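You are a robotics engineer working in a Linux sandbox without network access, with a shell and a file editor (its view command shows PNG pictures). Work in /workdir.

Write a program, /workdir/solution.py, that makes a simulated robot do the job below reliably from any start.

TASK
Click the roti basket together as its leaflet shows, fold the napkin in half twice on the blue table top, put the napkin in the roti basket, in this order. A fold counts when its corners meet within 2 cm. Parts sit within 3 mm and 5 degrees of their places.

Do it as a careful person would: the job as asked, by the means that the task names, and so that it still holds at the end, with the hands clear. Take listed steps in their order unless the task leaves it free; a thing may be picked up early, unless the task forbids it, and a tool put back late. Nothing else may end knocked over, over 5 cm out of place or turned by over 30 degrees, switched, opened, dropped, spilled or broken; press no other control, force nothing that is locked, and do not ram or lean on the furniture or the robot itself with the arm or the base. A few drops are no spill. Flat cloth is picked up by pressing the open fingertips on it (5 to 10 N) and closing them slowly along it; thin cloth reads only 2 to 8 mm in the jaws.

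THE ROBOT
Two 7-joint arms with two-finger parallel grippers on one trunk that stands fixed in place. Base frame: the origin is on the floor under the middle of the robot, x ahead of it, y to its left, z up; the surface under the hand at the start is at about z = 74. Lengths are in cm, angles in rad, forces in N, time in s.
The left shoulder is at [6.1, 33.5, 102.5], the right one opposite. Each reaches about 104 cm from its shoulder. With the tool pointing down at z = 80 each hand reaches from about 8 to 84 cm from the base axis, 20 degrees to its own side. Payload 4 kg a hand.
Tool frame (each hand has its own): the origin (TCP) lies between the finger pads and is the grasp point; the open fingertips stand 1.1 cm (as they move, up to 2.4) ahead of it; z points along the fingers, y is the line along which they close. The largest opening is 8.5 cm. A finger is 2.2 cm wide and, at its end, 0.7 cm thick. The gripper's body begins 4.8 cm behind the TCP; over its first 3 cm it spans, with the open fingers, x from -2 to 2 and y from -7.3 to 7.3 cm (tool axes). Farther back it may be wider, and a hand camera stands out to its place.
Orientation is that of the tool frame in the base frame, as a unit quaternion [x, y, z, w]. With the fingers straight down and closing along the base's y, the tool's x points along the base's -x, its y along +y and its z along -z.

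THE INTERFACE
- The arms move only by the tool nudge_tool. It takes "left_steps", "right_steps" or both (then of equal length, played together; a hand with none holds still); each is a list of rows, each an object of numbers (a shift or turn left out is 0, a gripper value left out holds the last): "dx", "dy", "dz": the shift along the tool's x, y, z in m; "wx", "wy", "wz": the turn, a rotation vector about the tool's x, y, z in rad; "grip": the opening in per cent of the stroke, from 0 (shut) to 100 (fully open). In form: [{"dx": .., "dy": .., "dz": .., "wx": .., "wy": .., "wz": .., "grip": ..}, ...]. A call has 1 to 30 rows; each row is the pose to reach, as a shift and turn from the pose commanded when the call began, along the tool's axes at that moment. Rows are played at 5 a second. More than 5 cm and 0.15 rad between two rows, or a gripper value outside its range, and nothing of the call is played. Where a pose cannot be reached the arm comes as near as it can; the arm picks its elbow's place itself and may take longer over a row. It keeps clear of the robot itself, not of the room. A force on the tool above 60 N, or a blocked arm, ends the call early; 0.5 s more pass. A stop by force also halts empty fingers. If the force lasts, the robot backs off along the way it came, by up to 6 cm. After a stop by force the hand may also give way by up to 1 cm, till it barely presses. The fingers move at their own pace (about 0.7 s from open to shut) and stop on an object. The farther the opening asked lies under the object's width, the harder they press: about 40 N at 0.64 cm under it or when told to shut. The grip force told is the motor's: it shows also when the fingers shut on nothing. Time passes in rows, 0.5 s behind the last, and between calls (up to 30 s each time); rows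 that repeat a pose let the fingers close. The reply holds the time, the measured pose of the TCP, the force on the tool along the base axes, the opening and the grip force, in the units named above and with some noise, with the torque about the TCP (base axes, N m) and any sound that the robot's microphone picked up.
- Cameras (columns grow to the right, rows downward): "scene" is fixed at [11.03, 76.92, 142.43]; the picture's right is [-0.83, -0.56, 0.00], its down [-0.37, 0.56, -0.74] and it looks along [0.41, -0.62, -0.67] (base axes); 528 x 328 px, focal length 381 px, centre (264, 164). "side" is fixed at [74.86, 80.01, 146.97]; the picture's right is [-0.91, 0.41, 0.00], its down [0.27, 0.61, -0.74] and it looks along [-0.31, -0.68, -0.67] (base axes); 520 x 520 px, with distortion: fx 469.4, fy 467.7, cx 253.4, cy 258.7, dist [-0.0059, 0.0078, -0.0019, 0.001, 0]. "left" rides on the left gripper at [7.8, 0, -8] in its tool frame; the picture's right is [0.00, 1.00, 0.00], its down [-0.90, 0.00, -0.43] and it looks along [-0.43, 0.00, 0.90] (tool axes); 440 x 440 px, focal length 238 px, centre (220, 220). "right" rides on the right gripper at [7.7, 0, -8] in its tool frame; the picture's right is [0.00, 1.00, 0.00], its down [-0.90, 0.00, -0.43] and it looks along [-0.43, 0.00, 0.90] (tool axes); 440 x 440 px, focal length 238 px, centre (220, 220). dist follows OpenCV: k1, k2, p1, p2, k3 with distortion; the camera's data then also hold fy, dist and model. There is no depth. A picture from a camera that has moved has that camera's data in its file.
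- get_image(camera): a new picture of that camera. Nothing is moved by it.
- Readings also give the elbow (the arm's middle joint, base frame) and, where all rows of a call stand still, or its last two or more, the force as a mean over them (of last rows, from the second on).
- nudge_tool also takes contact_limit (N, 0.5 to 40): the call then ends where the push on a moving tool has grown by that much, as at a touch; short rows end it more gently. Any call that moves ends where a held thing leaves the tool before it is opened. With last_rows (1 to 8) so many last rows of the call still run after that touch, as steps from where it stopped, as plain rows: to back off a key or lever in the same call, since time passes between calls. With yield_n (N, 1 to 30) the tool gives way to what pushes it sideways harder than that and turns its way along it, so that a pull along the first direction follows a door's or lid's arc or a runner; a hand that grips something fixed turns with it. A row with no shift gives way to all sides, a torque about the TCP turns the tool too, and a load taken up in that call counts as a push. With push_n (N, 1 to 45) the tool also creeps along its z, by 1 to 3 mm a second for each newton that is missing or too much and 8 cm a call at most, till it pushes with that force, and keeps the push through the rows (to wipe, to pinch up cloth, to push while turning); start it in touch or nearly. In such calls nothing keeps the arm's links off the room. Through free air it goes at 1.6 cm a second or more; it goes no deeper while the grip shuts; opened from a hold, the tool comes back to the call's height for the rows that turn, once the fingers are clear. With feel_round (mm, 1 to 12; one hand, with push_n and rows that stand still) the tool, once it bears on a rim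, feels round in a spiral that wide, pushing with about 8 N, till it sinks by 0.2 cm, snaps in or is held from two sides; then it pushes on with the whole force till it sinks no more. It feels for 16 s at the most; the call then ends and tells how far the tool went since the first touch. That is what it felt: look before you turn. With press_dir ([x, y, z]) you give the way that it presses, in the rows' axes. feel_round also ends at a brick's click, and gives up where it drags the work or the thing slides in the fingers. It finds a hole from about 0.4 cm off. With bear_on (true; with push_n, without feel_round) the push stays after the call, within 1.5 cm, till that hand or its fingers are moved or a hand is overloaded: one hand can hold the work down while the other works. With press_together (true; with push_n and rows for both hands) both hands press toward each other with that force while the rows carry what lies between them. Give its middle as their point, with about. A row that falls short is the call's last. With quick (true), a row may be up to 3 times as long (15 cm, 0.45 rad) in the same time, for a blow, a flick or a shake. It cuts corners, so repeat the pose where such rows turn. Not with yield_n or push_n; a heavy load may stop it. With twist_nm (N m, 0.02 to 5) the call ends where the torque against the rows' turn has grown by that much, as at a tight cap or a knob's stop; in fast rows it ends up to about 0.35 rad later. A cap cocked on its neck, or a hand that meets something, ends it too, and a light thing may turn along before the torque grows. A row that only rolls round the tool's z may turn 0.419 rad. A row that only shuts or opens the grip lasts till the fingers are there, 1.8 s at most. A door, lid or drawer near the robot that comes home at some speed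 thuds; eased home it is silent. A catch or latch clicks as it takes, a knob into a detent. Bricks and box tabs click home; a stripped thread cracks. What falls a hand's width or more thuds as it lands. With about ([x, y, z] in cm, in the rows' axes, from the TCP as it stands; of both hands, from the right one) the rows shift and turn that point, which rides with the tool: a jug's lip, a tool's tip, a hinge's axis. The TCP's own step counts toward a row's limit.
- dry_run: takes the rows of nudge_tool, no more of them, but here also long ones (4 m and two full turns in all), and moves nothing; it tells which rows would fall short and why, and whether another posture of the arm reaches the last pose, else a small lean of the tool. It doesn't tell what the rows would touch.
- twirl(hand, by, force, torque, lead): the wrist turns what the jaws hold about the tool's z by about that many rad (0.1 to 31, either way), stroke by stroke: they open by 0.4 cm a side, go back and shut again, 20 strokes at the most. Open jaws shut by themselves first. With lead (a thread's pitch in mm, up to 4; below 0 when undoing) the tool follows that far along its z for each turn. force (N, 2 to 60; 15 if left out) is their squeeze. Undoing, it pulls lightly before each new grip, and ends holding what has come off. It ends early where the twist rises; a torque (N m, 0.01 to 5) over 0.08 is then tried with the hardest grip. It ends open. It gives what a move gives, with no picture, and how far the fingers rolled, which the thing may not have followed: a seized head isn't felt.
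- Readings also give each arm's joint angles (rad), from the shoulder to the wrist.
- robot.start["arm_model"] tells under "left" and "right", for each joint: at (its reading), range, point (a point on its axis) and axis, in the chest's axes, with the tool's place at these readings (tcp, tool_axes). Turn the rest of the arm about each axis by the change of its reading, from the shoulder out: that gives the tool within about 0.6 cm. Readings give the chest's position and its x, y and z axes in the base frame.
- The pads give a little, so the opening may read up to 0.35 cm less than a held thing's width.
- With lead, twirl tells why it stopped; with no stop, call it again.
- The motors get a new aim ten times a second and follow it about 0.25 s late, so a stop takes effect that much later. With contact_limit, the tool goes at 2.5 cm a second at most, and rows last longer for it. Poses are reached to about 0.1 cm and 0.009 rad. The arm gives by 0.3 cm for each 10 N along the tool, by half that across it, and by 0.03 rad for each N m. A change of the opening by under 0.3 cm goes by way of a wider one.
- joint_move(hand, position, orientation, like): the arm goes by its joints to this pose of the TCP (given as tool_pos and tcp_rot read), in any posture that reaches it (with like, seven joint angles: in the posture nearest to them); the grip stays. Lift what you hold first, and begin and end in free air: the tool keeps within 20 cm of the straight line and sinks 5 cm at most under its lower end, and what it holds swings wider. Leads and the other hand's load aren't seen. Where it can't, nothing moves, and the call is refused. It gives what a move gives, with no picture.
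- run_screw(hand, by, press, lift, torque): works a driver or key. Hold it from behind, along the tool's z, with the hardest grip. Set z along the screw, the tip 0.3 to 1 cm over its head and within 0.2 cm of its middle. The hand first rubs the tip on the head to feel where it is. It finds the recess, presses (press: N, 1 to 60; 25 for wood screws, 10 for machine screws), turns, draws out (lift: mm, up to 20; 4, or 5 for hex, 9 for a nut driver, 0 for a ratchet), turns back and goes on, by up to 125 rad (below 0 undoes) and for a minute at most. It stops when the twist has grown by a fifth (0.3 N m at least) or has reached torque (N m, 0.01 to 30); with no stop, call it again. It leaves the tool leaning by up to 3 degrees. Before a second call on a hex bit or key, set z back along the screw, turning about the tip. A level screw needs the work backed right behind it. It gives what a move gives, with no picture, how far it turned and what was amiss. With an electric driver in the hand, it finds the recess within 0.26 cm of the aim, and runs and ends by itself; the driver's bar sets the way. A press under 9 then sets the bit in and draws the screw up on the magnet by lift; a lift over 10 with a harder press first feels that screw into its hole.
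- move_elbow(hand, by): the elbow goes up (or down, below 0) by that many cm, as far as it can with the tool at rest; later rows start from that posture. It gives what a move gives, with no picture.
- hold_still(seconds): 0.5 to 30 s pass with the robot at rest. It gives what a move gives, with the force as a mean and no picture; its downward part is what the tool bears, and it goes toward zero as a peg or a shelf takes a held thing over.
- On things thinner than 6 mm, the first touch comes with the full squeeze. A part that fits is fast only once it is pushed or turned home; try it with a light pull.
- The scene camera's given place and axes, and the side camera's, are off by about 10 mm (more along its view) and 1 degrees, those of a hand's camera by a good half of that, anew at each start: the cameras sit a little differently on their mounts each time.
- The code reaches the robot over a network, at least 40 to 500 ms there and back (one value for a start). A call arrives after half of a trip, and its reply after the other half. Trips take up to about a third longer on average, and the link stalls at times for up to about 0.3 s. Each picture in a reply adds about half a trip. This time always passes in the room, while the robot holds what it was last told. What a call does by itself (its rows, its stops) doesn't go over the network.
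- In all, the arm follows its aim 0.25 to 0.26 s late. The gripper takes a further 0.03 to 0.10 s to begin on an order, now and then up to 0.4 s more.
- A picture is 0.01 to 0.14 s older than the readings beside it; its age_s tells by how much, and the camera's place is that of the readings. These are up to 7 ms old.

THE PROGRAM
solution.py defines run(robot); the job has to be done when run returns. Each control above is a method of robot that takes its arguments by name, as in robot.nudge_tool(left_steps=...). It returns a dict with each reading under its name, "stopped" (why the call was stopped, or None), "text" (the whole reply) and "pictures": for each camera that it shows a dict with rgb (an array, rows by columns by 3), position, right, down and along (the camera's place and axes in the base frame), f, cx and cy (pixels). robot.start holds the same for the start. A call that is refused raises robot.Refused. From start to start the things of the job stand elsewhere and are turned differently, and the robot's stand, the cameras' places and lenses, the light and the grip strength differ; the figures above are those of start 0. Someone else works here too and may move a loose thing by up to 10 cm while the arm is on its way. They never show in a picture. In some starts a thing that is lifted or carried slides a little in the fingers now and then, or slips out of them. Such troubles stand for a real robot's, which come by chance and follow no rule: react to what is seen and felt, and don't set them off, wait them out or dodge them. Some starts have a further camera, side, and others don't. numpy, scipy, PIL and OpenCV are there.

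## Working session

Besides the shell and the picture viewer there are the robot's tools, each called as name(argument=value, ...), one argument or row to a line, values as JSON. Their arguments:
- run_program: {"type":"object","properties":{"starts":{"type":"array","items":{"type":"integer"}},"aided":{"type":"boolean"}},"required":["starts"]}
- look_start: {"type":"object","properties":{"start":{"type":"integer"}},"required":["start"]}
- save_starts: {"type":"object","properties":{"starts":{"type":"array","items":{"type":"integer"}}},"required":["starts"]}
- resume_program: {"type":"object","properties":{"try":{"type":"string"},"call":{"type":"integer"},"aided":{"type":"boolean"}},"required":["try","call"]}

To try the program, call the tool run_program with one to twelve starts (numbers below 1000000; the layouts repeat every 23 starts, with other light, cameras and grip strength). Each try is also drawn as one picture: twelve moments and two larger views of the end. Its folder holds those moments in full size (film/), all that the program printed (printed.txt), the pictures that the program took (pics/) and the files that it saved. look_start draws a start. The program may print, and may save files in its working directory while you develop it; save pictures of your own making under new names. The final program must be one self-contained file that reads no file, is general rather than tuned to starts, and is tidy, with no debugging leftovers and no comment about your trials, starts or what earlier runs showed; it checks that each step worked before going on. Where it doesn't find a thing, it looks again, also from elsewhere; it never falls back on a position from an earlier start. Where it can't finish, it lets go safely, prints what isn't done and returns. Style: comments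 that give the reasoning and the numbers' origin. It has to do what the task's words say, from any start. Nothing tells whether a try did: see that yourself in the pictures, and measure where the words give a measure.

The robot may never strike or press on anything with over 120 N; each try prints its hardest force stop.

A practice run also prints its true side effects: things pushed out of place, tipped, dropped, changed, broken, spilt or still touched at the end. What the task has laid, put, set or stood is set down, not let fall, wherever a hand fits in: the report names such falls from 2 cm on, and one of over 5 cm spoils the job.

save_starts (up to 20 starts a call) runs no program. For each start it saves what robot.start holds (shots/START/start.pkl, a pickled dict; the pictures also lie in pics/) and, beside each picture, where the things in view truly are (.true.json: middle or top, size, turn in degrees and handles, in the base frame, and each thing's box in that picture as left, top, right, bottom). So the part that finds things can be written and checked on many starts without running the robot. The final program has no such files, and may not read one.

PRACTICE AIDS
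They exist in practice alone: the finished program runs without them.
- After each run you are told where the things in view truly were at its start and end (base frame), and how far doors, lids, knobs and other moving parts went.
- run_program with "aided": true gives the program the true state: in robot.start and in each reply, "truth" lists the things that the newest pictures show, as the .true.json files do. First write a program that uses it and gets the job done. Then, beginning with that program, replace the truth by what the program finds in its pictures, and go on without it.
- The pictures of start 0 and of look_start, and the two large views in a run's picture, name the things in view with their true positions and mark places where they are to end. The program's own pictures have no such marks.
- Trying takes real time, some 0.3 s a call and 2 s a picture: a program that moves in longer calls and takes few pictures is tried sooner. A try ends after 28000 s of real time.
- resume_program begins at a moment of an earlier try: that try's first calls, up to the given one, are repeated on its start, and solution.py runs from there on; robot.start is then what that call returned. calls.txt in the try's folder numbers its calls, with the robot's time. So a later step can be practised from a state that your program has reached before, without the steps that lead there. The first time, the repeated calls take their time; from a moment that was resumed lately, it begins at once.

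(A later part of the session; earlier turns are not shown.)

```bash
cd /workdir; cat p4_basket.py
```

```text
# ------------------------------------------------------------------ assembly

# How a part is handled; lengths are measured in pictures and by touch.
# seats: its places in the basket's frame.
# tips: where the fingertips hold it, over its origin.
# width: what the opening then reads; gape: the opening on the way to it.
# entry: how far over its seat it first can touch the basket.
# carry: the height at which it passes over all that is on the table by then.
# pitches, rolls: leans of the tool along and across it that still hold it well.
Part = namedtuple("Part", "shape seats tips width gape entry carry pitches rolls")

# In the leaflet's order. A grid is held by its fin and only laid in; trims
# and handles snap in.
GRIDS = Part(GRID, [flat(x, 0, 90, 1.2) for x in (-5.05, 5.05)],
             0.2, 0.4, 2.4, 4.1, 81.8, (0, -12, 12), (0,))
TRIMS = Part(TRIM, [flat(0, y, 0, 5.0) for y in (-10.13, 10.13)],
             -1.05, 1.2, 2.4, 1.0, 82.0, (0, -10, 10, 20, 30), (0, -10, 10, -20, 20))
HANDLES = Part(HANDLE, [flat(x, 0, 90, 8.1) for x in (-10.9, 10.9)],
               -1.1, 1.0, 2.8, 1.4, 88.5, (0, -15, 15, -25, 25, -35, 35),
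               (0, -15, 15, -25, 25, -35, 35))
# A handle that has fallen on its side is taken across both legs.
LYING_HANDLES = Part(LYING, [], -0.5, 7.35, STROKE, 0, 85.0, (0, -15, 15, -30, 30), (0,))
# Its usual frame in that of the lying one; its collars lift the legs by 3 degrees.
RIGHTED = Pose([-2.15, 0, -0.1], turn([0, 1, 0], -3) @ [[0, 0, -1], [-1, 0, 0], [0, 1, 0]])

# take, hold: the tool in the part's frame as it comes to it and as it holds it.
# goal: the part's pose in the base frame; seat: None for a stop on the table.
Plan = namedtuple("Plan", "cost hand take hold goal seat")
AWKWARD = 2.0   # a plan that costs more is near the end of reach, or near a thing


def grasps(part):
    """The ways to hold a part, as (cost, take, hold)."""
    for side, pitch, roll in itertools.product((0, 180), part.pitches, part.rolls):
        # A camera that hangs low looks along the part and misses a slide.
        cost = (abs(pitch) + abs(roll)) / 40 + max(0, -pitch - 15) / 25
        rolled = turn([1, 0, 0], roll)
        if part is HANDLES:
            hold = Pose([0, 0, 0], rolled @ down(side, pitch)).backed(TIP + part.tips)
            yield cost, hold, hold
            continue
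        # A leaning finger's corner is lower than the middle of its tip.
        tips = (part.tips + 1.1 * abs(np.sin(np.radians(pitch)))) * UP
        if part is LYING_HANDLES:
            tips[0] = -0.5  # clear of the collars
        hold = Pose(tips, down(side, pitch)).backed(tip_ahead(part.width))
        # Rolled fingers tip a trim over its lower edge as they close.
        foot = flat(0, 0, 0, -part.shape.rest)
        take = foot @ Pose([0, 0, 0], rolled) @ foot.inverse() @ hold
        yield cost, take if roll else hold, hold


def hands_over(plan):
    """Whether a lying handle is held so that the right hand can get at its bar."""
    return plan.hand == "left" and np.allclose(plan.hold.R, down(0))


class Assembly:
    """Puts the basket together."""

    def __init__(self, scene):
        self.scene, self.arms = scene, scene.arms
        self.tried_holder = False

    # Planning

    def effort(self, hand, poses, points=None, skip=()):
        """The cost of having the hand at these poses; `points` on the tool
        have to be clear of the things at the first."""
        strain = max(self.arms.strain(hand, pose) for pose in poses)
        across = poses[0].p[1] * (1 if hand == "right" else -1)
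        cost = strain ** 2 + 20 * max(0, strain - 0.85) + max(0, across - 15) / 50
        if points is not None and cost < 6 * AWKWARD:
            cost += 5 * max(0, 0.7 - self.scene.room(poses[0], points, skip))
        return cost

    def swing(self, hand, hold, start, goal, step=3.5):
        """Tool poses that carry a thing level from start to goal. Of the two
        ways round it takes the one that is easier on the wrist."""
        short, ways = wrap(goal.yaw - start.yaw), []
        for angle in (short, short - np.copysign(360, short)):
            count = int(max(distance(start, goal) / step, abs(angle) / (2 * step))) + 1
            poses = [Pose(start.p + f * (goal.p - start.p), turn(UP, f * angle) @ start.R) @ hold
                     for f in np.arange(1, count + 1) / count]
            ways.append((self.effort(hand, poses) + abs(angle) / 600, poses))
        return min(ways, key=lambda way: way[0])

    def lift(self, part, pose):
        """The shifts that take a part up from the table. A grid that may have
        the napkin's edge on it is drawn out from under it first."""
        napkin, out = self.scene.loose[NAPKIN][0], np.zeros(3)
        on_table = pose.p[2] < TABLE + GRID.rest + 0.1 and not isinstance(pose, Rough)
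        if part.shape is GRID and on_table and overlap(GRID, pose, NAPKIN, napkin, 0.3):
            out[1] = np.copysign(4, pose.p[1] - napkin.p[1])
        return [2 * UP, 2 * UP + out, (part.carry - pose.p[2]) * UP + out]

    def takes(self, part, pose, rolled=True):
        """Plans that end with the part in the hand."""
        body, lifted, plans = gripper(part.gape), self.lift(part, pose)[-1], []
        for hand, (cost, take, hold) in itertools.product(HANDS, grasps(part)):
            if rolled or take is hold:
                tool = pose @ take
                cost += self.effort(hand, [tool, tool.shifted(lifted)], body, (pose, HOLDER))
                plans.append(Plan(cost, hand, take, hold, None, None))
        return sorted(plans, key=lambda plan: plan.cost)

    def extend(self, part, pose, plans, seat):
        """The best of the plans, led on to a seat."""
        basket, body, options = self.scene.basket, gripper(part.gape), []
        for plan, flip in itertools.product(plans, (0, 180)):
            goal = basket @ seat @ flat(0, 0, flip, 0)
            tool = goal @ plan.hold
            poses = [tool, tool.backed(4.5), tool.shifted((part.carry - goal.p[2]) * UP),
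                     tool.shifted(self.aside(part, goal, plan.hold))]
            cost = self.effort(plan.hand, poses, body[body[:, 2] < -4], (pose,))
            options.append(plan._replace(cost=plan.cost + cost, goal=goal, seat=seat))
        options.sort(key=lambda plan: plan.cost)
        return min((plan._replace(cost=plan.cost + self.swing(
            plan.hand, plan.hold, pose, plan.goal, 12)[0] / 2) for plan in options[:8]),
            key=lambda plan: plan.cost)

    def stopover(self, part, pose, seats):
        """A plan to a free spot from which the part can be put in directly."""
        scene, shape = self.scene, part.shape
        upright = [hold for cost, _, hold in grasps(part) if cost == 0]
        first = [plan for plan in self.takes(part, pose) if plan.cost < 6 * AWKWARD][:4]
        spots = []
        for x, y, yaw in itertools.product(range(4, 45, 2), range(-54, 40, 2), range(0, 180, 30)):
            spot = flat(scene.near_edge + x, y, yaw, TABLE + shape.rest)
            corners = spot.point(shape.box)
            if corners[:, 0].min() < scene.near_edge + 2.5 or distance(spot, pose) > 45:
                continue
            # A trim is taken too low to be set on the cloth; a grid is not.
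            cloth = overlap(shape, spot, NAPKIN, scene.loose[NAPKIN][0], 1)
            if cloth and part is TRIMS or any(
                    overlap(shape, spot, other, at, 3 if part is TRIMS else 1)
                    for other, at in scene.things() if other is not NAPKIN and at is not pose):
                continue
            reach = min(self.effort("right", [spot @ hold]) for hold in upright)
            spots.append((reach + (cloth > 0) + cloth / 200 + distance(spot, pose) / 60,
                          spot.shifted(0.15 * (cloth > 0) * UP)))
        plans = []
        for cost, spot in sorted(spots, key=lambda s: s[0])[:15]:
            second = self.takes(part, spot, rolled=False)
            cost += min(self.extend(part, spot, second, seat).cost for seat in seats)
            for plan, flip in itertools.product(first, (0, 180)):
                goal = spot @ flat(0, 0, flip, 0)
                more = self.effort(plan.hand, [goal @ plan.hold], gripper(part.gape), (pose,))
                more += self.swing(plan.hand, plan.hold, pose, goal, 12)[0] / 2
                plans.append(plan._replace(cost=plan.cost + cost + more, goal=goal))
        return min(plans, key=lambda plan: plan.cost, default=None)

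    def choose(self, part, seats):
        """The next part and its plan. A fallen one or else the one nearest to the
        basket goes first, as it is most in the way, to a seat that leaves the
        other a good one."""
        poses = sorted(self.scene.loose[part.shape],
                       key=lambda p: (not isinstance(p, Rough), distance(p, self.scene.basket)))
        table = []
        for pose in poses:
            takes = self.takes(part, pose, rolled=False)
            table.append([self.extend(part, pose, takes, seat) for seat in seats])
        order = min(itertools.permutations(range(len(seats))), key=lambda order: sum(
            min(row[k].cost, np.inf if part is HANDLES else 4 * AWKWARD)
            for row, k in zip(table, order)))
        plan = table[0][order[0]]
        if plan.cost > AWKWARD and part is not HANDLES:
            stop = self.stopover(part, poses[0], seats)
            if stop and stop.cost + 0.5 < plan.cost:
                plan = stop
        return poses[0], plan

    def choose_lying(self):
        """A lying handle and the plan that brings it between the hands, legs to
        the left. There it is set down unless it is held for handing over."""
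        scene, part = self.scene, LYING_HANDLES
        pose = scene.loose[LYING][0]
        spot = Rough([48, scene.basket.p[1] + 30, TABLE + LYING.rest + 0.1], turn(UP, 90))
        plans = [plan._replace(goal=spot, cost=plan.cost + self.swing(
            plan.hand, plan.hold, pose, spot, 12)[0] / 2) for plan in self.takes(part, pose)]
        return pose, min(plans, key=lambda plan: plan.cost - 1.5 * AWKWARD * hands_over(plan))

    # Handling

    def approach(self, hand, shape, pose, take, gape):
        """Brings the open fingers round a thing, looking twice on the way.
        Returns its pose, or None if it takes a new plan, as for a moved thing."""
        arms, scene = self.arms, self.scene
        arms.travel(hand, (pose @ take).backed(8), STROKE)
        for find, leeway, backs in ((scene.locate, 3, (4, 2.2)), (scene.refine, 0.6, (1.8,))):
            seen = find(scene.hide_seated(scene.look(hand)), shape, pose)
            if distance(seen, pose) > leeway or abs(wrap(seen.yaw - pose.yaw)) > 5 * leeway:
                return None
            pose = seen
            if not arms.move(hand, *((pose @ take).backed(back) for back in backs),
                             step=1, grip=gape, contact_limit=6):
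                # The hand has met something, or the arm has drifted into a
                # posture that doesn't get there.
                arms.go(hand, arms.pose(hand).backed(5))
                arms.unwind(hand, (pose @ take).backed(13))
                return None
        arms.move(hand, pose @ take, step=0.3, contact_limit=3)
        if np.linalg.norm(arms.pose(hand).p - (pose @ take).p) > 0.6:
            raise Mishap(f"the fingers were stopped short of a {shape.name}")
        return pose

    def feel_for(self, part, pose, plan):
        """The same for a fallen part. Its height is the least sure, so the fingers
        go on till they touch what it lies on, or a grid's plate."""
        arms, hand, tool = self.arms, plan.hand, pose @ plan.take
        gape = part.gape + 1.8 * (part is GRIDS)    # it may be one row of holes off
        stretch = tip_ahead(part.width) - tip_ahead(gape)   # as they close
        beyond = 0 if part is HANDLES else 0.6 + stretch
        arms.travel(hand, tool.backed(8), gape)
        if arms.move(hand, tool.backed(1.8), step=1, contact_limit=6):
            arms.move(hand, tool.backed(-beyond), step=0.2, contact_limit=2)
        if tool.local(arms.pose(hand).p)[2] < (-1.4 if part is TRIMS else -0.8):
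            raise Mishap(f"the fingers were stopped short of a {part.shape.name}")
        if beyond:
            arms.go(hand, arms.pose(hand).backed(0.15 + stretch))
        return pose

    def check_hold(self, hand, shape, width):
        if self.arms.opening(hand) < width - 0.22:
            raise Mishap(f"the fingers have no hold of the {shape.name}")

    def close_on(self, hand, shape, width):
        self.arms.grip([hand], 0)
        if abs(self.arms.opening(hand) - width) > 0.22:
            raise Mishap(f"the fingers missed the {shape.name}")

    def pick(self, part, pose, plan):
        """Closes the fingers on the part. Returns its pose in the camera's frame."""
        arms, scene, hand = self.arms, self.scene, plan.hand
        if plan.take is not plan.hold:
            # The lower of two rolled fingers meets the table first, and it
            # rises as they close.
            arms.grip([hand], part.width + 0.5)
            arms.move(hand, pose @ plan.take, step=0.2, contact_limit=2)
        if arms.reply["stopped"]:
            arms.go(hand, arms.pose(hand).shifted(0.1 * UP))
        self.close_on(hand, part.shape, part.width)
        scene.forget(pose)
        view = scene.look(hand)
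        seen = view.tool @ plan.hold.inverse()
        if plan.take is plan.hold and not isinstance(pose, Rough):
            tilt = 2.0 if part is HANDLES else 0.1   # it has play in its holder
            seen = fit(view, part.shape, pose, [0.3, 0.3, 0.03, tilt, 0.1, 3])[0]
        return view.camera.inverse() @ seen

    def lowered(self, part, hold, tools):
        """The same way, but only 2.5 cm over the table where nothing stands near,
        so that a part that slips does not fall far. The basket gets a wide berth,
        as it may have been moved."""
        scene, shape = self.scene, part.shape
        xs, ys = (np.linspace(-half, half, 2 + int(half)) for half in shape.half)
        points = np.vstack([gripper(part.width), hold.inverse().point(spread(xs, ys, -shape.rest))])
        drop = (part.carry - shape.rest - TABLE - 2.5) * UP
        free = [scene.clearance(tool.shifted(-drop).point(points)) > 1.2 and np.linalg.norm(
            (tool.point(points) - scene.basket.p)[:, :2], axis=1).min() > 19 for tool in tools]
        # It goes down and comes up again in two steps.
        return [tool.shifted(-drop * np.mean([all(free[max(0, k - n):k + n + 1]) for n in (1, 2)]))
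                for k, tool in enumerate(tools)]

    def carry(self, part, plan, start, goal):
        """Lifts the held part and takes it over the things to above the goal."""
        arms, hand = self.arms, plan.hand
        *first, last = self.lift(part, start)
        tool = arms.pose(hand)
        arms.go(hand, *map(tool.shifted, first), step=0.5)
        # It turns only where it has room in front of the leaflet.
< truncated lines 274-313 >
...left", STROKE)
        scene.park("left")
        return pose, plan, held

    def aside(self, part, goal, hold):
        """From a seat to where the camera sees the held part against the plain
        table, 3 cm outside the wall. A grid's holes show against anything; it
        comes down nearer to the middle, where only its ends are near a wall."""
        rise = (part.entry + 0.7) * UP
        out = unit(at_height(goal.p - self.scene.basket.p, 0))
        if part is GRIDS:
            return rise - 0.5 * out
        camera, along = (goal @ hold).point(CAMERA) + rise, heading((goal @ hold).yaw)
        spots = goal.p + np.array([0 * UP, -part.shape.rest * UP, part.shape.half[0] * along])
        sights = spots + rise - camera
        *behind, end = camera + sights * (TABLE - camera[2]) / sights[:, 2:]
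        out *= np.clip(3 - min((behind - goal.p) @ out), 0, 8)
        if part is TRIMS:
            # A shift along the trim brings the next wall into view, which tells
            # the place along it. But its own end doesn't show against the napkin.
            napkin = self.scene.loose[NAPKIN][0]
            plain = [cm for cm in (3, 2, 1, 0)
                     if abs(napkin.local(end + out + cm * along)).max() > NAPKIN.half[0] + 1.5]
            rise += max(plain, default=-1) * along
        return rise + out

    def measure_held(self, view, part, guesses, margin):
        """The part's pose in the camera's frame. It may have slid along the pads,
        but that is believed only if the support is then better by `margin`."""
        axes, fits = view.tool.R, []
        roll = 2.0 if part is HANDLES else 0.3   # a round bar rolls in the pads
        for held in guesses:
            pose, support = fit(view, part.shape, view.camera @ held,
                                [0.05, 0.03, 0.05, roll, 0.5, 0.3], axes, (4, 2))
            fits.append((support + margin, pose))
        for x, z in np.multiply(CROSS + [(-2, 0), (2, 0)], (0.7, 0.6)):
            start = (view.camera @ guesses[-1]).shifted(axes @ [x, 0, z])
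            pose, support = fit(view, part.shape, start, [0.5, 0.03, 0.5, 2 * roll, 5, 0.5], axes)
            fits.append((support, pose))
        return view.camera.inverse() @ max(fits, key=lambda f: f[0])[1]

    def aim(self, view, part, held, seat, find):
        """The tool's pose that seats the held part. Part and basket are taken
        in the same picture, so errors of the arm and the camera drop out."""
        scene, pose = self.scene, view.camera @ held
        scene.hide_seated(view).hide(part.shape.bodies, pose)
        goal = aligned(find(view, BASKET, scene.basket) @ seat, pose)
        return goal @ pose.inverse() @ view.tool

    def find_basket(self, part, plan, held, tool):
        """Looks for a basket that has been moved, past the part in the hand.
        From far up a grid would hide all of it."""
        arms, scene, hand = self.arms, self.scene, plan.hand
        for up, side in ((1.5, 0), (5, 0), (5, 7), (5, -7), (14, 12), (14, -12)):
            goal = tool.shifted(up * UP + side * heading(tool.yaw + 90))
            if self.effort(hand, [goal], gripper(part.width)) > AWKWARD and side:
                continue
            arms.move(hand, Pose(at_height(arms.pose(hand).p, goal.p[2]), goal.R), goal)
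            if arms.reply["stopped"]:
                arms.fail(hand)
            try:
                return self.aim(scene.look(hand), part, held, plan.seat, scene.locate)
            except Mishap:
                pass
        raise Trouble("the basket is not to be seen")

    def insert(self, part, plan, held):
        """From above the seat; measures anew after each try that is blocked."""
        arms, scene, hand = self.arms, self.scene, plan.hand
        guesses = [held]
        for attempt in range(8):
            goal = aligned(scene.basket @ plan.seat, plan.goal)
            aside = self.aside(part, goal, plan.hold)
            arms.go(hand, (goal @ plan.hold).shifted(aside), step=2)
            self.check_hold(hand, part.shape, part.width)
            view = scene.look(hand)
            held = self.measure_held(view, part, guesses, 0.04 if attempt % 2 else 0.15)
            guesses = [guesses[0], held]
            try:
                tool = self.aim(view, part, held, plan.seat, scene.refine)
                over = aside if part is GRIDS else (part.entry + 0.6) * UP
                arms.go(hand, tool.shifted(over), step=2)
                # A trim or handle now hides the wall that it is to go on.
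                find = scene.refine if part is GRIDS else scene.confirm
                tool = self.aim(scene.look(hand), part, held, plan.seat, find)
            except Mishap:
                if arms.reply["stopped"]:
                    raise
                self.find_basket(part, plan, held, view.tool)
                continue
            out = unit(at_height(goal.p - scene.basket.p, 0))
            if self.seat(hand, part, tool, over, out, attempt):
                scene.seated.append((part.shape, plan.seat))
                return self.arms.let_go(hand, part.gape)
            back = at_height(over, 0.3)
            arms.go(hand, arms.pose(hand).shifted(back), tool.shifted(over), step=0.4)
        raise Trouble(f"a {part.shape.name} does not go into its place")

    def seat(self, hand, part, tool, over, out, attempt):
        """Lowers the part by touch. Returns whether it is home."""
        arms, snaps = self.arms, self.arms.snaps

        def short():
            if arms.snaps == snaps:
                if "left the tool" in (arms.reply["stopped"] or ""):
                    arms.fail(hand)
                self.check_hold(hand, part.shape, part.width)
            return arms.pose(hand).p[2] - tool.p[2]

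        def lower(*shifts, limit=3):
            arms.move(hand, *map(tool.shifted, shifts), step=0.17, contact_limit=limit)
            return short()

        if part is GRIDS:
            # Between the wall and the rib in the middle it has only 0.3 cm of
            # play, so it is laid against the wall first; the basket may slide.
            if lower(over - 0.2 * UP, at_height(over, 1.0)) > 1.3:
                return False
            arms.go(hand, tool.shifted(0.8 * UP + 0.45 * out), step=0.25)
            return lower(0.7 * UP + 0.28 * out, -0.1 * UP + 0.28 * out) < 0.2
        if lower(over - 0.2 * UP, -0.1 * UP) > 0.4 and arms.snaps == snaps:
            # It stands on an edge. A plain push would twist it out of the pads.
            arms.nudge(**{hand + "_steps": [{}] * 4}, push_n=10, feel_round=min(3 + attempt, 5),
                       press_dir=(-UP @ tool.R).tolist())
        if short() < 0.4 and arms.snaps == snaps:
            # It snaps at under 10 N, for which the arm gives 0.3 cm.
            lower(arms.pose(hand).p - tool.p - 0.6 * UP, limit=14)
        if arms.snaps == snaps:
            arms.nudge(**{hand + "_steps": [{}]})   # a late snap is told with the next call
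        return arms.snaps > snaps

    def bring(self, part, pose, plan, seats):
        """Takes a part to the plan's goal."""
        self.scene.clear_way_for(plan.hand)
        if isinstance(pose, Rough):
            self.feel_for(part, pose, plan)
        else:
            pose = self.approach(plan.hand, part.shape, pose, plan.take, part.gape)
            if pose is None:
                return
        held = self.pick(part, pose, plan)
        if not plan.seat:
            self.carry(part, plan, pose, plan.goal)
            if part is not LYING_HANDLES or not hands_over(plan):
                return self.set_down(part, plan)
            part, (pose, plan, held) = HANDLES, self.hand_over(plan, seats)
        self.carry(part, plan, pose, plan.goal.shifted(self.aside(part, plan.goal, plan.hold)))
        self.insert(part, plan, held)

    def press_home(self, hand, part, seat):
        """A part that slipped right over its seat may have dropped into it. Shut
        fingertips feel for its top, and snap it in if it is low enough."""
        arms, scene = self.arms, self.scene
        scene.locate_basket(scene.look_down(hand, scene.basket.p, 27))
        top = (scene.basket @ seat).shifted(part.shape.top * UP)
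        tool = min((tips_at(top.p, down(top.yaw + side, lean))
                    for side in (0, 90, 180, 270) for lean in (0, 15, -15)),
                   key=lambda tool: self.effort(hand, [tool]) + tool.R[2, 2])
        arms.travel(hand, tool.shifted(3 * UP), 0)
        arms.move(hand, tool.shifted(-0.1 * UP), step=0.17, contact_limit=3)
        if arms.reply["stopped"] and arms.pose(hand).p[2] < tool.p[2] + 0.7:
            arms.move(hand, tool.shifted(-0.5 * UP), step=0.17, contact_limit=14)
        arms.go(hand, tool.shifted(5 * UP), step=1.5)
        if arms.snaps > sum(shape is not GRID for shape, _ in scene.seated):
            scene.seated.append((part.shape, seat))
            return True
        return False

    def recover(self, part, origin, seats):
        """Finds a part that was missed at `origin` or lost on the way from it."""
        scene, arms = self.scene, self.arms
        hand = min(HANDS, key=lambda hand: arms.pose(hand).p[2])
        last = arms.pose(hand).point([0, 0, TIP])
        for each in HANDS[::-1]:
            arms.put_down(each)
        for seat in seats if part is not GRIDS else ():
            over = np.linalg.norm((scene.basket @ seat).local(last)[:2]) < 2
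            if over and self.press_home(hand, part, seat):
                return
        # It lands up to 20 cm before the place where the hand comes to a stop.
        way = origin.p - last
        places = [last + way * min(1, 7 / np.linalg.norm(way)), last + way / 2, origin.p]
        shape = FALLEN[part.shape]
        pose = scene.find_fallen(shape, [*places, scene.basket.p])
        if pose:
            scene.loose[LYING if shape is LYING else part.shape].append(pose)
        elif part is HANDLES and not self.tried_holder:
            # It may have dropped back into the holder, where it stands upright.
            self.tried_holder = True
            free = [slot for slot in scene.slots()
                    if all(distance(slot, other) > 2 for other in scene.loose[HANDLE])]
            scene.loose[HANDLE].append(min(free, key=lambda slot: distance(slot, origin)))
        else:
            raise Trouble(f"a {shape.name} is nowhere to be seen")

    def install(self, part):
        """Brings both parts of a kind to their seats."""
        scene = self.scene
        for _ in range(14):
            taken = [seat for _, seat in scene.seated]
            seats = [seat for seat in part.seats if seat not in taken]
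            if not seats:
                return
            if scene.loose[LYING]:
                handled, (pose, plan) = LYING_HANDLES, self.choose_lying()
            else:
                handled, (pose, plan) = part, self.choose(part, seats)
            shape = handled.shape
            outside = pose.p[2] < TABLE + shape.rest + 0.6 and distance(pose, scene.basket) > 10
            hemmed_in = outside and overlap(shape, pose, BASKET, scene.basket, 4)
            if plan.cost > 2.5 * AWKWARD and hemmed_in:
                self.move_basket(self.spot_with_room())
                continue
            if plan.cost > 6 * AWKWARD:
                raise Trouble(f"a {shape.name} is out of reach")
            others = [other for other in scene.loose[part.shape] if other is not pose]
            try:
                self.bring(handled, pose, plan, seats)
            except Mishap as mishap:
                print(f"{mishap}; looking again")
                scene.loose[part.shape], scene.loose[LYING] = others, []
                self.recover(part, pose, seats)
        raise Trouble(f"the {part.shape.name}s could not be put in")

    def spot_with_room(self):
        """A place near the basket's that leaves room for fingers all round it."""
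        scene = self.scene

        def crowding(spot):
            x, y, _ = spot.point(BASKET.box).min(0)
            cost = 50 * (max(0, scene.near_edge + 1 - x) + max(0, scene.right_end + 4 - y))
            for shape, pose in scene.things():
                if pose in scene.loose[shape] and shape is not BASKET:
                    cost += 20 * overlap(shape, pose, BASKET, spot, 1)
                    cost += overlap(shape, pose, BASKET, spot, 5) * (shape is not NAPKIN)
            return cost + distance(spot, scene.basket)

        return min((scene.basket.shifted(cm * heading(way))
                    for cm in (4, 7) for way in range(0, 360, 30)), key=crowding)

    def move_basket(self, goal):
        """The right hand takes the basket by the middle of a wall with sockets,
        0.5 cm over the grids, and carries it just clear of the table."""
        arms, scene, hand = self.arms, self.scene, "right"
        scene.clear_way_for(hand)
        for _ in range(5):
            options = []
            for wall, side, lean, flip in itertools.product(
                    (-10.1, 10.1), (90, -90), (0, 12, -12), (0, 180)):
                hold = tips_at([wall, 0, 1.7 + abs(lean) / 50], down(side, lean))
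                end = goal @ flat(0, 0, flip, 0)
                cost = self.effort(hand, [scene.basket @ hold], gripper(3.2), (BASKET, GRID, TRIM))
                cost += self.swing(hand, hold, scene.basket, end, 12)[0] + abs(lean) / 20
                if flip and (goal.R == scene.basket.R).all():
                    cost += 9   # it is only to be shifted
                options.append((cost, hold, end))
            _, hold, end = min(options, key=lambda option: option[0])
            try:
                start = self.approach(hand, BASKET, scene.basket, hold, 3.2)
                if start is None:
                    continue
                self.close_on(hand, BASKET, 0.3)
                # It turns 3 cm farther from the napkin, which its corners would sweep.
                berth = 3 * (abs(wrap(end.yaw - start.yaw)) > 15)
                wide = end.shifted([0, -berth, 1.4])
                away = start.shifted([0, min(0, wide.p[1] - start.p[1]) * (berth > 0), 1.4])
                arms.go(hand, start.shifted(1.4 * UP) @ hold, step=0.4)
                arms.go(hand, away @ hold, *self.swing(hand, hold, away, wide, 2)[1],
                        end.shifted(1.4 * UP) @ hold, step=2)
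                arms.move(hand, end @ hold, step=0.3, contact_limit=6)
                scene.loose[BASKET] = [end]
                self.arms.let_go(hand, 3.2)
                arms.go(hand, (end @ hold).backed(9), grip=STROKE)
                if distance(scene.locate_basket(scene.look(hand)), end) < 2:
                    return
            except Mishap as mishap:
                print(f"{mishap}; looking again")
                self.arms.let_go(hand, 3.2)
                scene.survey({BASKET: 1})
                scene.clear_way_for(hand)
        raise Trouble("the basket could not be moved")
```

```bash
cd /workdir; ls runs/057_start650 | tail -n +100; tail -40 runs/057_start650/log.txt; tail -20 runs/057_start650/calls.txt | cut -c1-400; cat dev2.py
```

```text
050_approach_r.png
051_look_down_r.pkl
051_look_down_r.png
052_look_down_r.pkl
052_look_down_r.png
053_look_down_r.pkl
053_look_down_r.png
054_look_down_r.pkl
054_look_down_r.png
055_felt_r.pkl
055_felt_r.png
056_approach_r.pkl
056_approach_r.png
057_approach_r.pkl
057_approach_r.png
058_move_basket_r.pkl
058_move_basket_r.png
059_approach_l.pkl
059_approach_l.png
060_approach_l.pkl
060_approach_l.png
061_pick_l.pkl
061_pick_l.png
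062_insert_l.pkl
062_insert_l.png
063_insert_l.pkl
063_insert_l.png
064_in_l.pkl
064_in_l.png
065_approach_l.pkl
065_approach_l.png
066_approach_l.pkl
066_approach_l.png
067_pick_l.pkl
067_pick_l.png
068_insert_l.pkl
068_insert_l.png
069_insert_l.pkl
069_insert_l.png
070_in_l.pkl
070_in_l.png
071_look_down_r.pkl
071_look_down_r.png
072_check_unmoved_r.pkl
072_check_unmoved_r.png
073_pinch.png
074_carry.png
075_carry.png
076_look_down_l.pkl
076_look_down_l.png
077_fold1.png
078_carry.png
079_left_edge_r.pkl
079_left_edge_r.png
080_carry.png
081_left_edge_r.pkl
081_left_edge_r.png
082_carry.png
083_left_edge_r.pkl
083_left_edge_r.png
084_carry.png
085_left_edge_r.pkl
085_left_edge_r.png
086_carry.png
087_left_edge_r.pkl
087_left_edge_r.png
088_carry.png
089_left_edge_r.pkl
089_left_edge_r.png
090_fold2.png
091_look_down_r.pkl
091_look_down_r.png
092_look_down_r.pkl
092_look_down_r.png
093_look_down_r.pkl
093_look_down_r.png
094_pinch.png
095_carry.png
096_carry.png
097_carry.png
098_carry.png
099_carry.png
100_carry.png
101_carry.png
102_carry.png
103_carry.png
104_carry.png
105_carry.png
106_carry.png
107_look_down_r.pkl
107_look_down_r.png
calls.txt
film
film.png
log.txt
pics
printed.txt
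solution.py
NAP carry 584.6 [[60.1, 17.6, 74.1], [59.9, -12.7, 74.1], [60.2, -12.8, 74.2], [59.5, 17.3, 74.2]] top 76.1 d [ 0.68  0.33 30.3  30.11 30.4  30.  ] op [0.19, 0.23]
SIDES [15.44 30.6 ]
NAP fold1 598.7 [[60.1, 17.6, 74.1], [59.9, -12.7, 74.1], [60.2, -12.9, 74.3], [59.4, 17.3, 74.2]] top 76.1 d [ 0.77  0.41 30.3  30.21 30.5  30.  ] op [8.51, 0.23]
NAP carry 607.1 [[60.0, 17.6, 74.1], [62.6, 12.6, 74.2], [62.2, 13.7, 74.1], [59.2, 17.3, 74.2]] top 79.3 d [0.86 1.17 5.64 4.69 4.48 5.8 ] op [8.51, 0.23]
NAP carry 610.0 [[60.0, 17.6, 74.1], [60.8, 15.5, 74.5], [60.3, 16.3, 74.2], [59.1, 17.4, 74.2]] top 77.0 d [0.93 0.99 2.28 1.63 1.34 2.57] op [8.51, 0.23]
EDGE 175.5 0.03 14.97
NAP carry 612.3 [[59.9, 17.6, 74.1], [60.7, 15.6, 74.5], [60.2, 16.4, 74.2], [59.1, 17.4, 74.2]] top 76.9 d [0.83 0.99 2.19 1.49 1.24 2.43] op [8.51, 0.23]
EDGE 176.5 0.02 14.97
NAP carry 614.7 [[59.9, 17.6, 74.1], [60.4, 16.0, 74.4], [59.9, 16.8, 74.2], [59.1, 17.4, 74.2]] top 77.0 d [0.83 0.96 1.7  1.   0.81 1.92] op [8.51, 0.23]
EDGE 177.5 0.04 14.97
NAP carry 617.1 [[59.9, 17.6, 74.1], [60.2, 16.2, 74.4], [59.7, 17.0, 74.2], [59.1, 17.4, 74.2]] top 76.9 d [0.83 0.96 1.46 0.72 0.64 1.64] op [8.51, 0.23]
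EDGE 178.5 0.05 14.97
NAP carry 619.6 [[59.9, 17.6, 74.1], [60.0, 16.5, 74.4], [59.5, 17.2, 74.2], [59.1, 17.4, 74.2]] top 76.9 d [0.83 0.88 1.14 0.45 0.57 1.29] op [8.51, 0.23]
EDGE 179.5 0.02 14.97
NAP fold2 634.5 [[58.6, 18.3, 74.1], [58.5, 17.4, 74.4], [58.2, 17.9, 74.2], [57.8, 18.1, 74.2]] top 76.4 d [0.83 0.62 0.95 0.45 0.57 1.01] op [8.51, 0.0]
SIDES [15.14 15.94]
ST flat   max 1.0 t [-0.5  0.   0.5] r [-0.7 -0.6 -0.7] z [0.1 0.4 0.2 0.2] top 76.4 op 8.5 dir 48 mid [51.6 10.5]
   092 refine basket sup 0.94/0.87 moved 0.29 err [0.18 0.08 0.08] -0.0 tilt 0.1/0
NAP pinch 663.3 [[58.4, 18.4, 74.1], [58.3, 17.5, 74.4], [58.0, 18.0, 74.2], [57.5, 18.2, 74.2]] top 76.7 d [0.93 0.62 0.95 0.54 0.57 1.08] op [8.51, 0.29]
NAP carry 665.3 [[57.5, 17.5, 74.1], [57.3, 16.5, 74.4], [57.1, 17.0, 74.2], [56.6, 17.3, 74.2]] top 78.7 d [0.93 0.57 1.06 0.58 0.65 1.08] op [8.51, 0.29]
NAP carry 670.5 [[52.6, -8.1, 74.1], [53.1, -8.5, 74.4], [52.8, -8.6, 74.2], [52.3, -8.9, 74.2]] top 86.5 d [0.86 0.37 0.71 0.58 0.55 0.92] op [8.51, 0.29]
NAP carry 673.3 [[51.7, -11.4, 74.1], [52.2, -11.7, 74.4], [52.0, -11.9, 74.2], [51.6, -12.2, 74.2]] top 86.5 d [0.81 0.35 0.66 0.5  0.59 0.81] op [8.51, 0.29]
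NAP carry 676.2 [[50.6, -14.1, 74.1], [50.5, -14.0, 74.3], [51.0, -14.5, 74.2], [50.6, -14.9, 74.2]] top 86.5 d [0.81 0.71 0.24 0.57 0.57 0.91] op [8.51, 0.29]
NAP carry 678.3 [[51.7, -14.9, 74.1], [51.5, -14.8, 74.1], [52.0, -15.2, 74.3], [51.7, -15.6, 74.2]] top 86.6 d [0.71 0.67 0.22 0.51 0.47 0.83] op [8.51, 0.29]
NAP carry 680.4 [[52.5, -16.4, 74.1], [52.6, -16.4, 74.2], [52.9, -16.8, 74.5], [52.4, -17.1, 74.3]] top 86.5 d [0.73 0.58 0.14 0.62 0.69 0.73] op [8.51, 0.29]
NAP carry 682.4 [[52.1, -17.8, 75.3], [51.7, -17.4, 76.2], [52.0, -17.9, 76.5], [51.6, -18.2, 76.2]] top 86.6 d [1.1  0.66 1.06 0.58 1.21 0.81] op [8.51, 0.29]
NAP carry 684.8 [[54.0, -22.7, 78.1], [53.7, -22.8, 79.1], [53.8, -22.8, 78.1], [53.4, -23.1, 77.9]] top 85.5 d [0.75 1.   1.05 0.54 0.22 1.27] op [8.51, 0.29]
NAP carry 687.3 [[53.8, -22.7, 77.7], [53.5, -23.0, 78.7], [53.6, -22.9, 77.6], [53.2, -23.1, 77.4]] top 84.2 d [0.78 1.11 1.09 0.49 0.3  1.34] op [8.51, 0.29]
NAP carry 689.6 [[53.4, -22.4, 76.6], [53.5, -23.0, 77.7], [53.5, -22.8, 76.4], [53.1, -23.0, 76.3]] top 83.2 d [0.73 1.32 1.26 0.46 0.46 1.46] op [8.51, 0.29]
NAP carry 692.6 [[53.6, -22.6, 75.3], [53.6, -22.5, 75.7], [53.8, -23.2, 75.4], [53.4, -23.3, 75.4]] top 82.4 d [0.73 0.79 0.41 0.41 0.64 0.88] op [8.51, 0.29]
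NAP carry 695.5 [[54.3, -24.4, 75.3], [55.0, -24.4, 75.7], [54.6, -25.0, 75.4], [54.0, -25.1, 75.4]] top 80.1 d [0.77 0.78 0.81 0.61 0.68 1.26] op [8.51, 0.29]
INSIDE 54.56 0.0
ST end    max 1.4 t [-0.9 -0.2  0.4] r [-0.3 -0.7 -0.6] z [1.3 1.7 1.4 1.4] top 80.6 op 8.48 dir 110 mid [ 57.7 -33.2]
FINAL grid [ 0.01 -0.12  0.  ] 0 0
FINAL grid [-0.14 -0.03  0.  ] 0 0
FINAL trim [ 0.07 -0.    0.  ] 0 0
FINAL trim [ 6.74  6.01 -3.7 ] -11 0
FINAL handle [-0.01 -0.09  0.  ] 1 0
FINAL handle [ 0.02 -0.05  0.  ] -1 0
DONE 706.9
323 682.8 s get_image
324 684.8 s nudge_tool
325 685.3 s get_image
326 687.3 s nudge_tool
327 687.6 s get_image
328 689.6 s nudge_tool
329 689.9 s get_image
330 692.6 s nudge_tool
331 693.0 s get_image
332 695.5 s nudge_tool
333 695.9 s get_image
334 697.2 s nudge_tool
335 700.6 s nudge_tool
336 703.1 s nudge_tool
337 703.7 s get_image
338 704.1 s get_image
339 706.9 s nudge_tool
340 707.2 s get_image
341 707.7 s get_image
342 708.2 s get_image


# ---- dev hooks
import os,sys,pickle,traceback,time
np.set_printoptions(precision=2,suppress=True,linewidth=200)
class D: n=0; fits=[]; truth=[]; rec=None; out=sys.stdout; all={}
NAME={'basket':'roti basket','grid':'steam grid','trim':'rim trim','handle':'basket handle'}
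def tpose(t):
    n=t['name']; x,y,z=t['centre']
    dy,dz={'steam grid':(90,-0.05),'rim trim':(0,0.65),'basket handle':(90,2.05),'roti basket':(0,-2.25)}[n]
    return flat(x,y,t['yaw']+dy,z+dz)
def terr(shape,P):
    T=[t for t in D.truth if t['name']==NAME.get(shape.name) and 'centre' in t]
    if not T: return 'no truth'
    t=min(T,key=lambda t:np.linalg.norm(tpose(t).p-P.p)); e=tpose(t).inverse()@P
    return f"err {e.p} {wrap(e.yaw,180):.1f} tilt {np.degrees(np.arccos(min(1,P.R[2,2]))):.1f}/{t['tilt']}"
def nums(P): return np.r_[P.p,np.degrees(Rotation.from_matrix(P.R).as_rotvec())]
def pp(P): return None if P is None else (P.p,P.R)
def save(**k):
    D.rec.update(k); pickle.dump(D.rec,open(D.rec['file'],'wb'))
def hook(cls,name):
    def deco(f):
        old=getattr(cls,name); setattr(cls,name,lambda s,*a,**k:f(old,s,*a,**k))
    return deco
@hook(Scene,'look')
def _(old,s,hand,tag=None):
    time.sleep(0.3); r=s.arms.robot.get_image(camera=hand); p=r['pictures'][hand]; D.n+=1; D.truth=r.get('truth') or []
    f=sys._getframe(2); f=f.f_back if f.f_code.co_name.startswith('<') else f
    tag=f"{D.n:03d}_{tag or f.f_code.co_name}_{hand[0]}"; cv2.imwrite(tag+'.png',p['rgb'][...,::-1])
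    D.rec=dict(file=tag+'.pkl',cam=hand,pic=p,truth=D.truth,mount=pp(s.mount[hand]),last={k:v for k,v in s.arms.reply.items() if k not in('pictures','truth')},
        loose={sh.name:[pp(x) for x in v] for sh,v in s.loose.items() if sh is not LYING},seated=[(sh.name,pp(x)) for sh,x in s.seated],bounds=(s.near_edge,s.right_end)); save()
    for t in D.truth:
        if 'centre' in t and 'tilt' in t and t['name'].startswith(('roti basket l',)): D.all['leaf']=t
    return View(p,s.mount[hand],s.arms.pose(hand),s.arms.opening(hand))
@hook(Arms,'nudge')
def _(old,s,**k):
    old(s,**k); r=s.reply; notes=[l[:140] for l in r['text'].split('\n') if 'reach' in l or 'heard' in l]
    if r['stopped'] or notes:
        h=[h for h in HANDS if h+'_steps' in k][0]
        print('    !',h[0],r['t'],np.array(r[h+'_tool_pos']),'F',r[h+'_wrist_force'],(r['stopped'] or '').replace('the force on the tool changed','')[:90],notes)
_fit=fit
def fit(view,shape,pose,freedom,axes=None,reaches=(8,4,2)):
    P,sup=_fit(view,shape,pose,freedom,axes,reaches); who=sys._getframe(1).f_code.co_name
    if who in('pick','confirm'):
        print(f"   {D.n:03d} {who} {shape.name} sup {sup:.2f} moved {np.linalg.norm(P.p-pose.p):.2f}",terr(shape,P)); save(**{'fit_'+shape.name:(pp(pose),pp(P),sup)})
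    D.fits.append((P,sup))
    if who=='measure_held': D.sups.append(round(float(sup),2))
    return P,sup
@hook(Scene,'refine')
def _(old,s,view,shape,expected,*sighted):
    D.fits=[]; start=(*sighted,None)[0]
    try: return old(s,view,shape,expected,*sighted)
    finally:
        P,sup=max(D.fits,key=lambda f:f[1]); print(f"   {D.n:03d} refine {shape.name} sup {sup:.2f}/{D.fits[0][1]:.2f} moved {np.linalg.norm(P.p-expected.p):.2f}",terr(shape,P)); save(**{'fit_'+shape.name:(pp(start or expected),pp(P),sup)})
@hook(Scene,'sightings')
def _(old,s,view,shape,middle,half,*a):
    f=old(s,view,shape,middle,half,*a)
    if half>12: print(f"   {D.n:03d} sight {shape.name}",[(round(float(a),2),p.p[:2].round(1).tolist(),round(float(p.yaw))) for a,p in f])
    return f
@hook(Scene,'calibrate')
def _(old,s,hand): old(s,hand); print('mount',hand,nums(s.mount[hand]),s.arms.reply['t'])
@hook(Assembly,'choose')
def _(old,s,part,seats):
    pose,p=old(s,part,seats); z=(pose@p.take).R[:,2]
    print(f"== {part.shape.name:6s} {p.hand:5s} t {s.arms.reply['t']:.0f} cost {p.cost:5.2f} at {pose.p[:2].round(1)} {pose.yaw:4.0f} lean x{np.degrees(np.arcsin(z[0])):3.0f} y{np.degrees(np.arcsin(z[1])):3.0f} cam {(pose@p.take).yaw:4.0f}->{(p.goal@p.hold).yaw:4.0f} to {p.goal.p.round(1)} {p.goal.yaw:4.0f} {'' if p.seat else 'STOP'}"); return pose,p
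@hook(Assembly,'choose_lying')
def _(old,s):
    pose,p=old(s); print(f"== lying {p.hand} t {s.arms.reply['t']:.0f} cost {p.cost:.2f} at {pose.p.round(1)} {pose.yaw:.0f} cam {(pose@p.take).yaw:.0f} lean {np.degrees(np.arccos(min(1,-p.take.R[2,2]))):.0f} direct {hands_over(p)}"); return pose,p
_settle=settle
def settle(*a):
    r=_settle(*a); D.settled[id(r[1])]=r[0]; return r
D.settled={}
@hook(Scene,'fallen_in')
def _(old,s,views,shape,middle,half,*a):
    R=old(s,views,shape,middle,half,*a); T=[t for t in D.truth if t['name']==NAME[shape.name] and 'centre' in t]
    print(f"   {D.n:03d} fallen{len(views)} {shape.name} at {middle[:2].round()}",[(round(float(D.settled[id(p)]),2),p.p.round(1).tolist(),round(p.yaw),round(np.degrees(np.arccos(min(1,p.R[2,2]))))) for p in R[:3]],'' if len(views)==1 and R else [(t['centre'],t.get('yaw'),t.get('tilt')) for t in T]); return R
@hook(Assembly,'feel_for')
def _(old,s,part,pose,plan):
    try: return old(s,part,pose,plan)
    finally: print('   felt',(pose@plan.take).local(s.arms.pose(plan.hand).p)); s.scene.look(plan.hand,'felt')
@hook(Assembly,'pick')
def _(old,s,part,pose,plan):
    try: return old(s,part,pose,plan)
    finally: print('   grip',s.arms.opening(plan.hand),s.arms.reply[plan.hand+'_grasp_force'])
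@hook(Assembly,'measure_held')
def _(old,s,view,part,guesses,margin):
    D.sups=[]; h=old(s,view,part,guesses,margin)
    print(f"   {D.n:03d} held",D.sups,'change',nums(guesses[-1].inverse()@h),terr(part.shape,view.camera@h)); save(held=(part.shape.name,pp(guesses[-1]),pp(h))); return h
def seat_err(s,hand,part,tool):
    s.scene.look(hand,'in'); B=[t for t in D.truth if t['name']=='roti basket' and 'centre' in t]; T=[t for t in D.truth if t['name']==NAME[part.shape.name]]
    if B and T:
        t=min(T,key=lambda t:np.linalg.norm(tpose(t).p-tool.p)); e=min(((tpose(B[0])@seat).inverse()@tpose(t) for seat in part.seats),key=lambda e:np.linalg.norm(e.p)); return f"true {e.p} {wrap(e.yaw,180):.0f} tilt {t['tilt']}"
    return ''
@hook(Assembly,'seat')
def _(old,s,hand,part,tool,over,out,attempt):
    a=s.arms; ok=(globals().get('SEAT') or (lambda o,*x:o(*x)))(old,s,hand,part,tool,over,out,attempt); F=a.reply[hand+'_wrist_force']
    print(f"RES {part.shape.name} #{attempt} {'OK' if ok else 'NO'} short {a.pose(hand).p[2]-tool.p[2]:.2f} F {F}",seat_err(s,hand,part,tool)); return ok
def nap(s,tag,cam='scene'):
    r=s.arms.robot.get_image(camera=cam); D.n+=1; cv2.imwrite(f"{D.n:03d}_{tag}.png",r['pictures'][cam]['rgb'][...,::-1])
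    t=[t for t in r.get('truth') or [] if t['name']=='napkin']
    if t:
        c=np.array(t[0]['own_corners']); print('NAP',tag,s.arms.reply['t'],c.tolist(),'top',t[0].get('top_z'),'d',np.array([np.linalg.norm(c[i]-c[j]) for i,j in((0,3),(1,2),(0,1),(2,3),(0,2),(1,3))]),'op',[s.arms.opening(h) for h in HANDS]); return c
@hook(Folding,'middle_line')
def _(old,s):
    v,m,l,r=old(s); c=np.array([t for t in D.truth if t['name']=='napkin'][0]['own_corners']) if D.truth else None
    print('== napkin',m,l,r,'' if c is None else f"err {m-c.mean(0)} {l-(c[0]+c[3])/2} {r-(c[1]+c[2])/2}"); return v,m,l,r
@hook(Folding,'pinch')
def _(old,s,tools,*a,**k):
    try: old(s,tools,*a,**k)
    finally: nap(s,'pinch')
@hook(Folding,'fold_once')
def _(old,s,*a): r=old(s,*a); nap(s,'fold1'); return r
@hook(Folding,'fold_again')
def _(old,s,*a): old(s,*a); nap(s,'fold2')
@hook(Folding,'carry')
def _(old,s,paths):
    try: old(s,paths)
    finally: nap(s,'carry')
def start_log():
    sys.stdout=open('log.txt','w',buffering=1); D.start=int(os.getcwd().split('start')[-1].split('_')[0])
```

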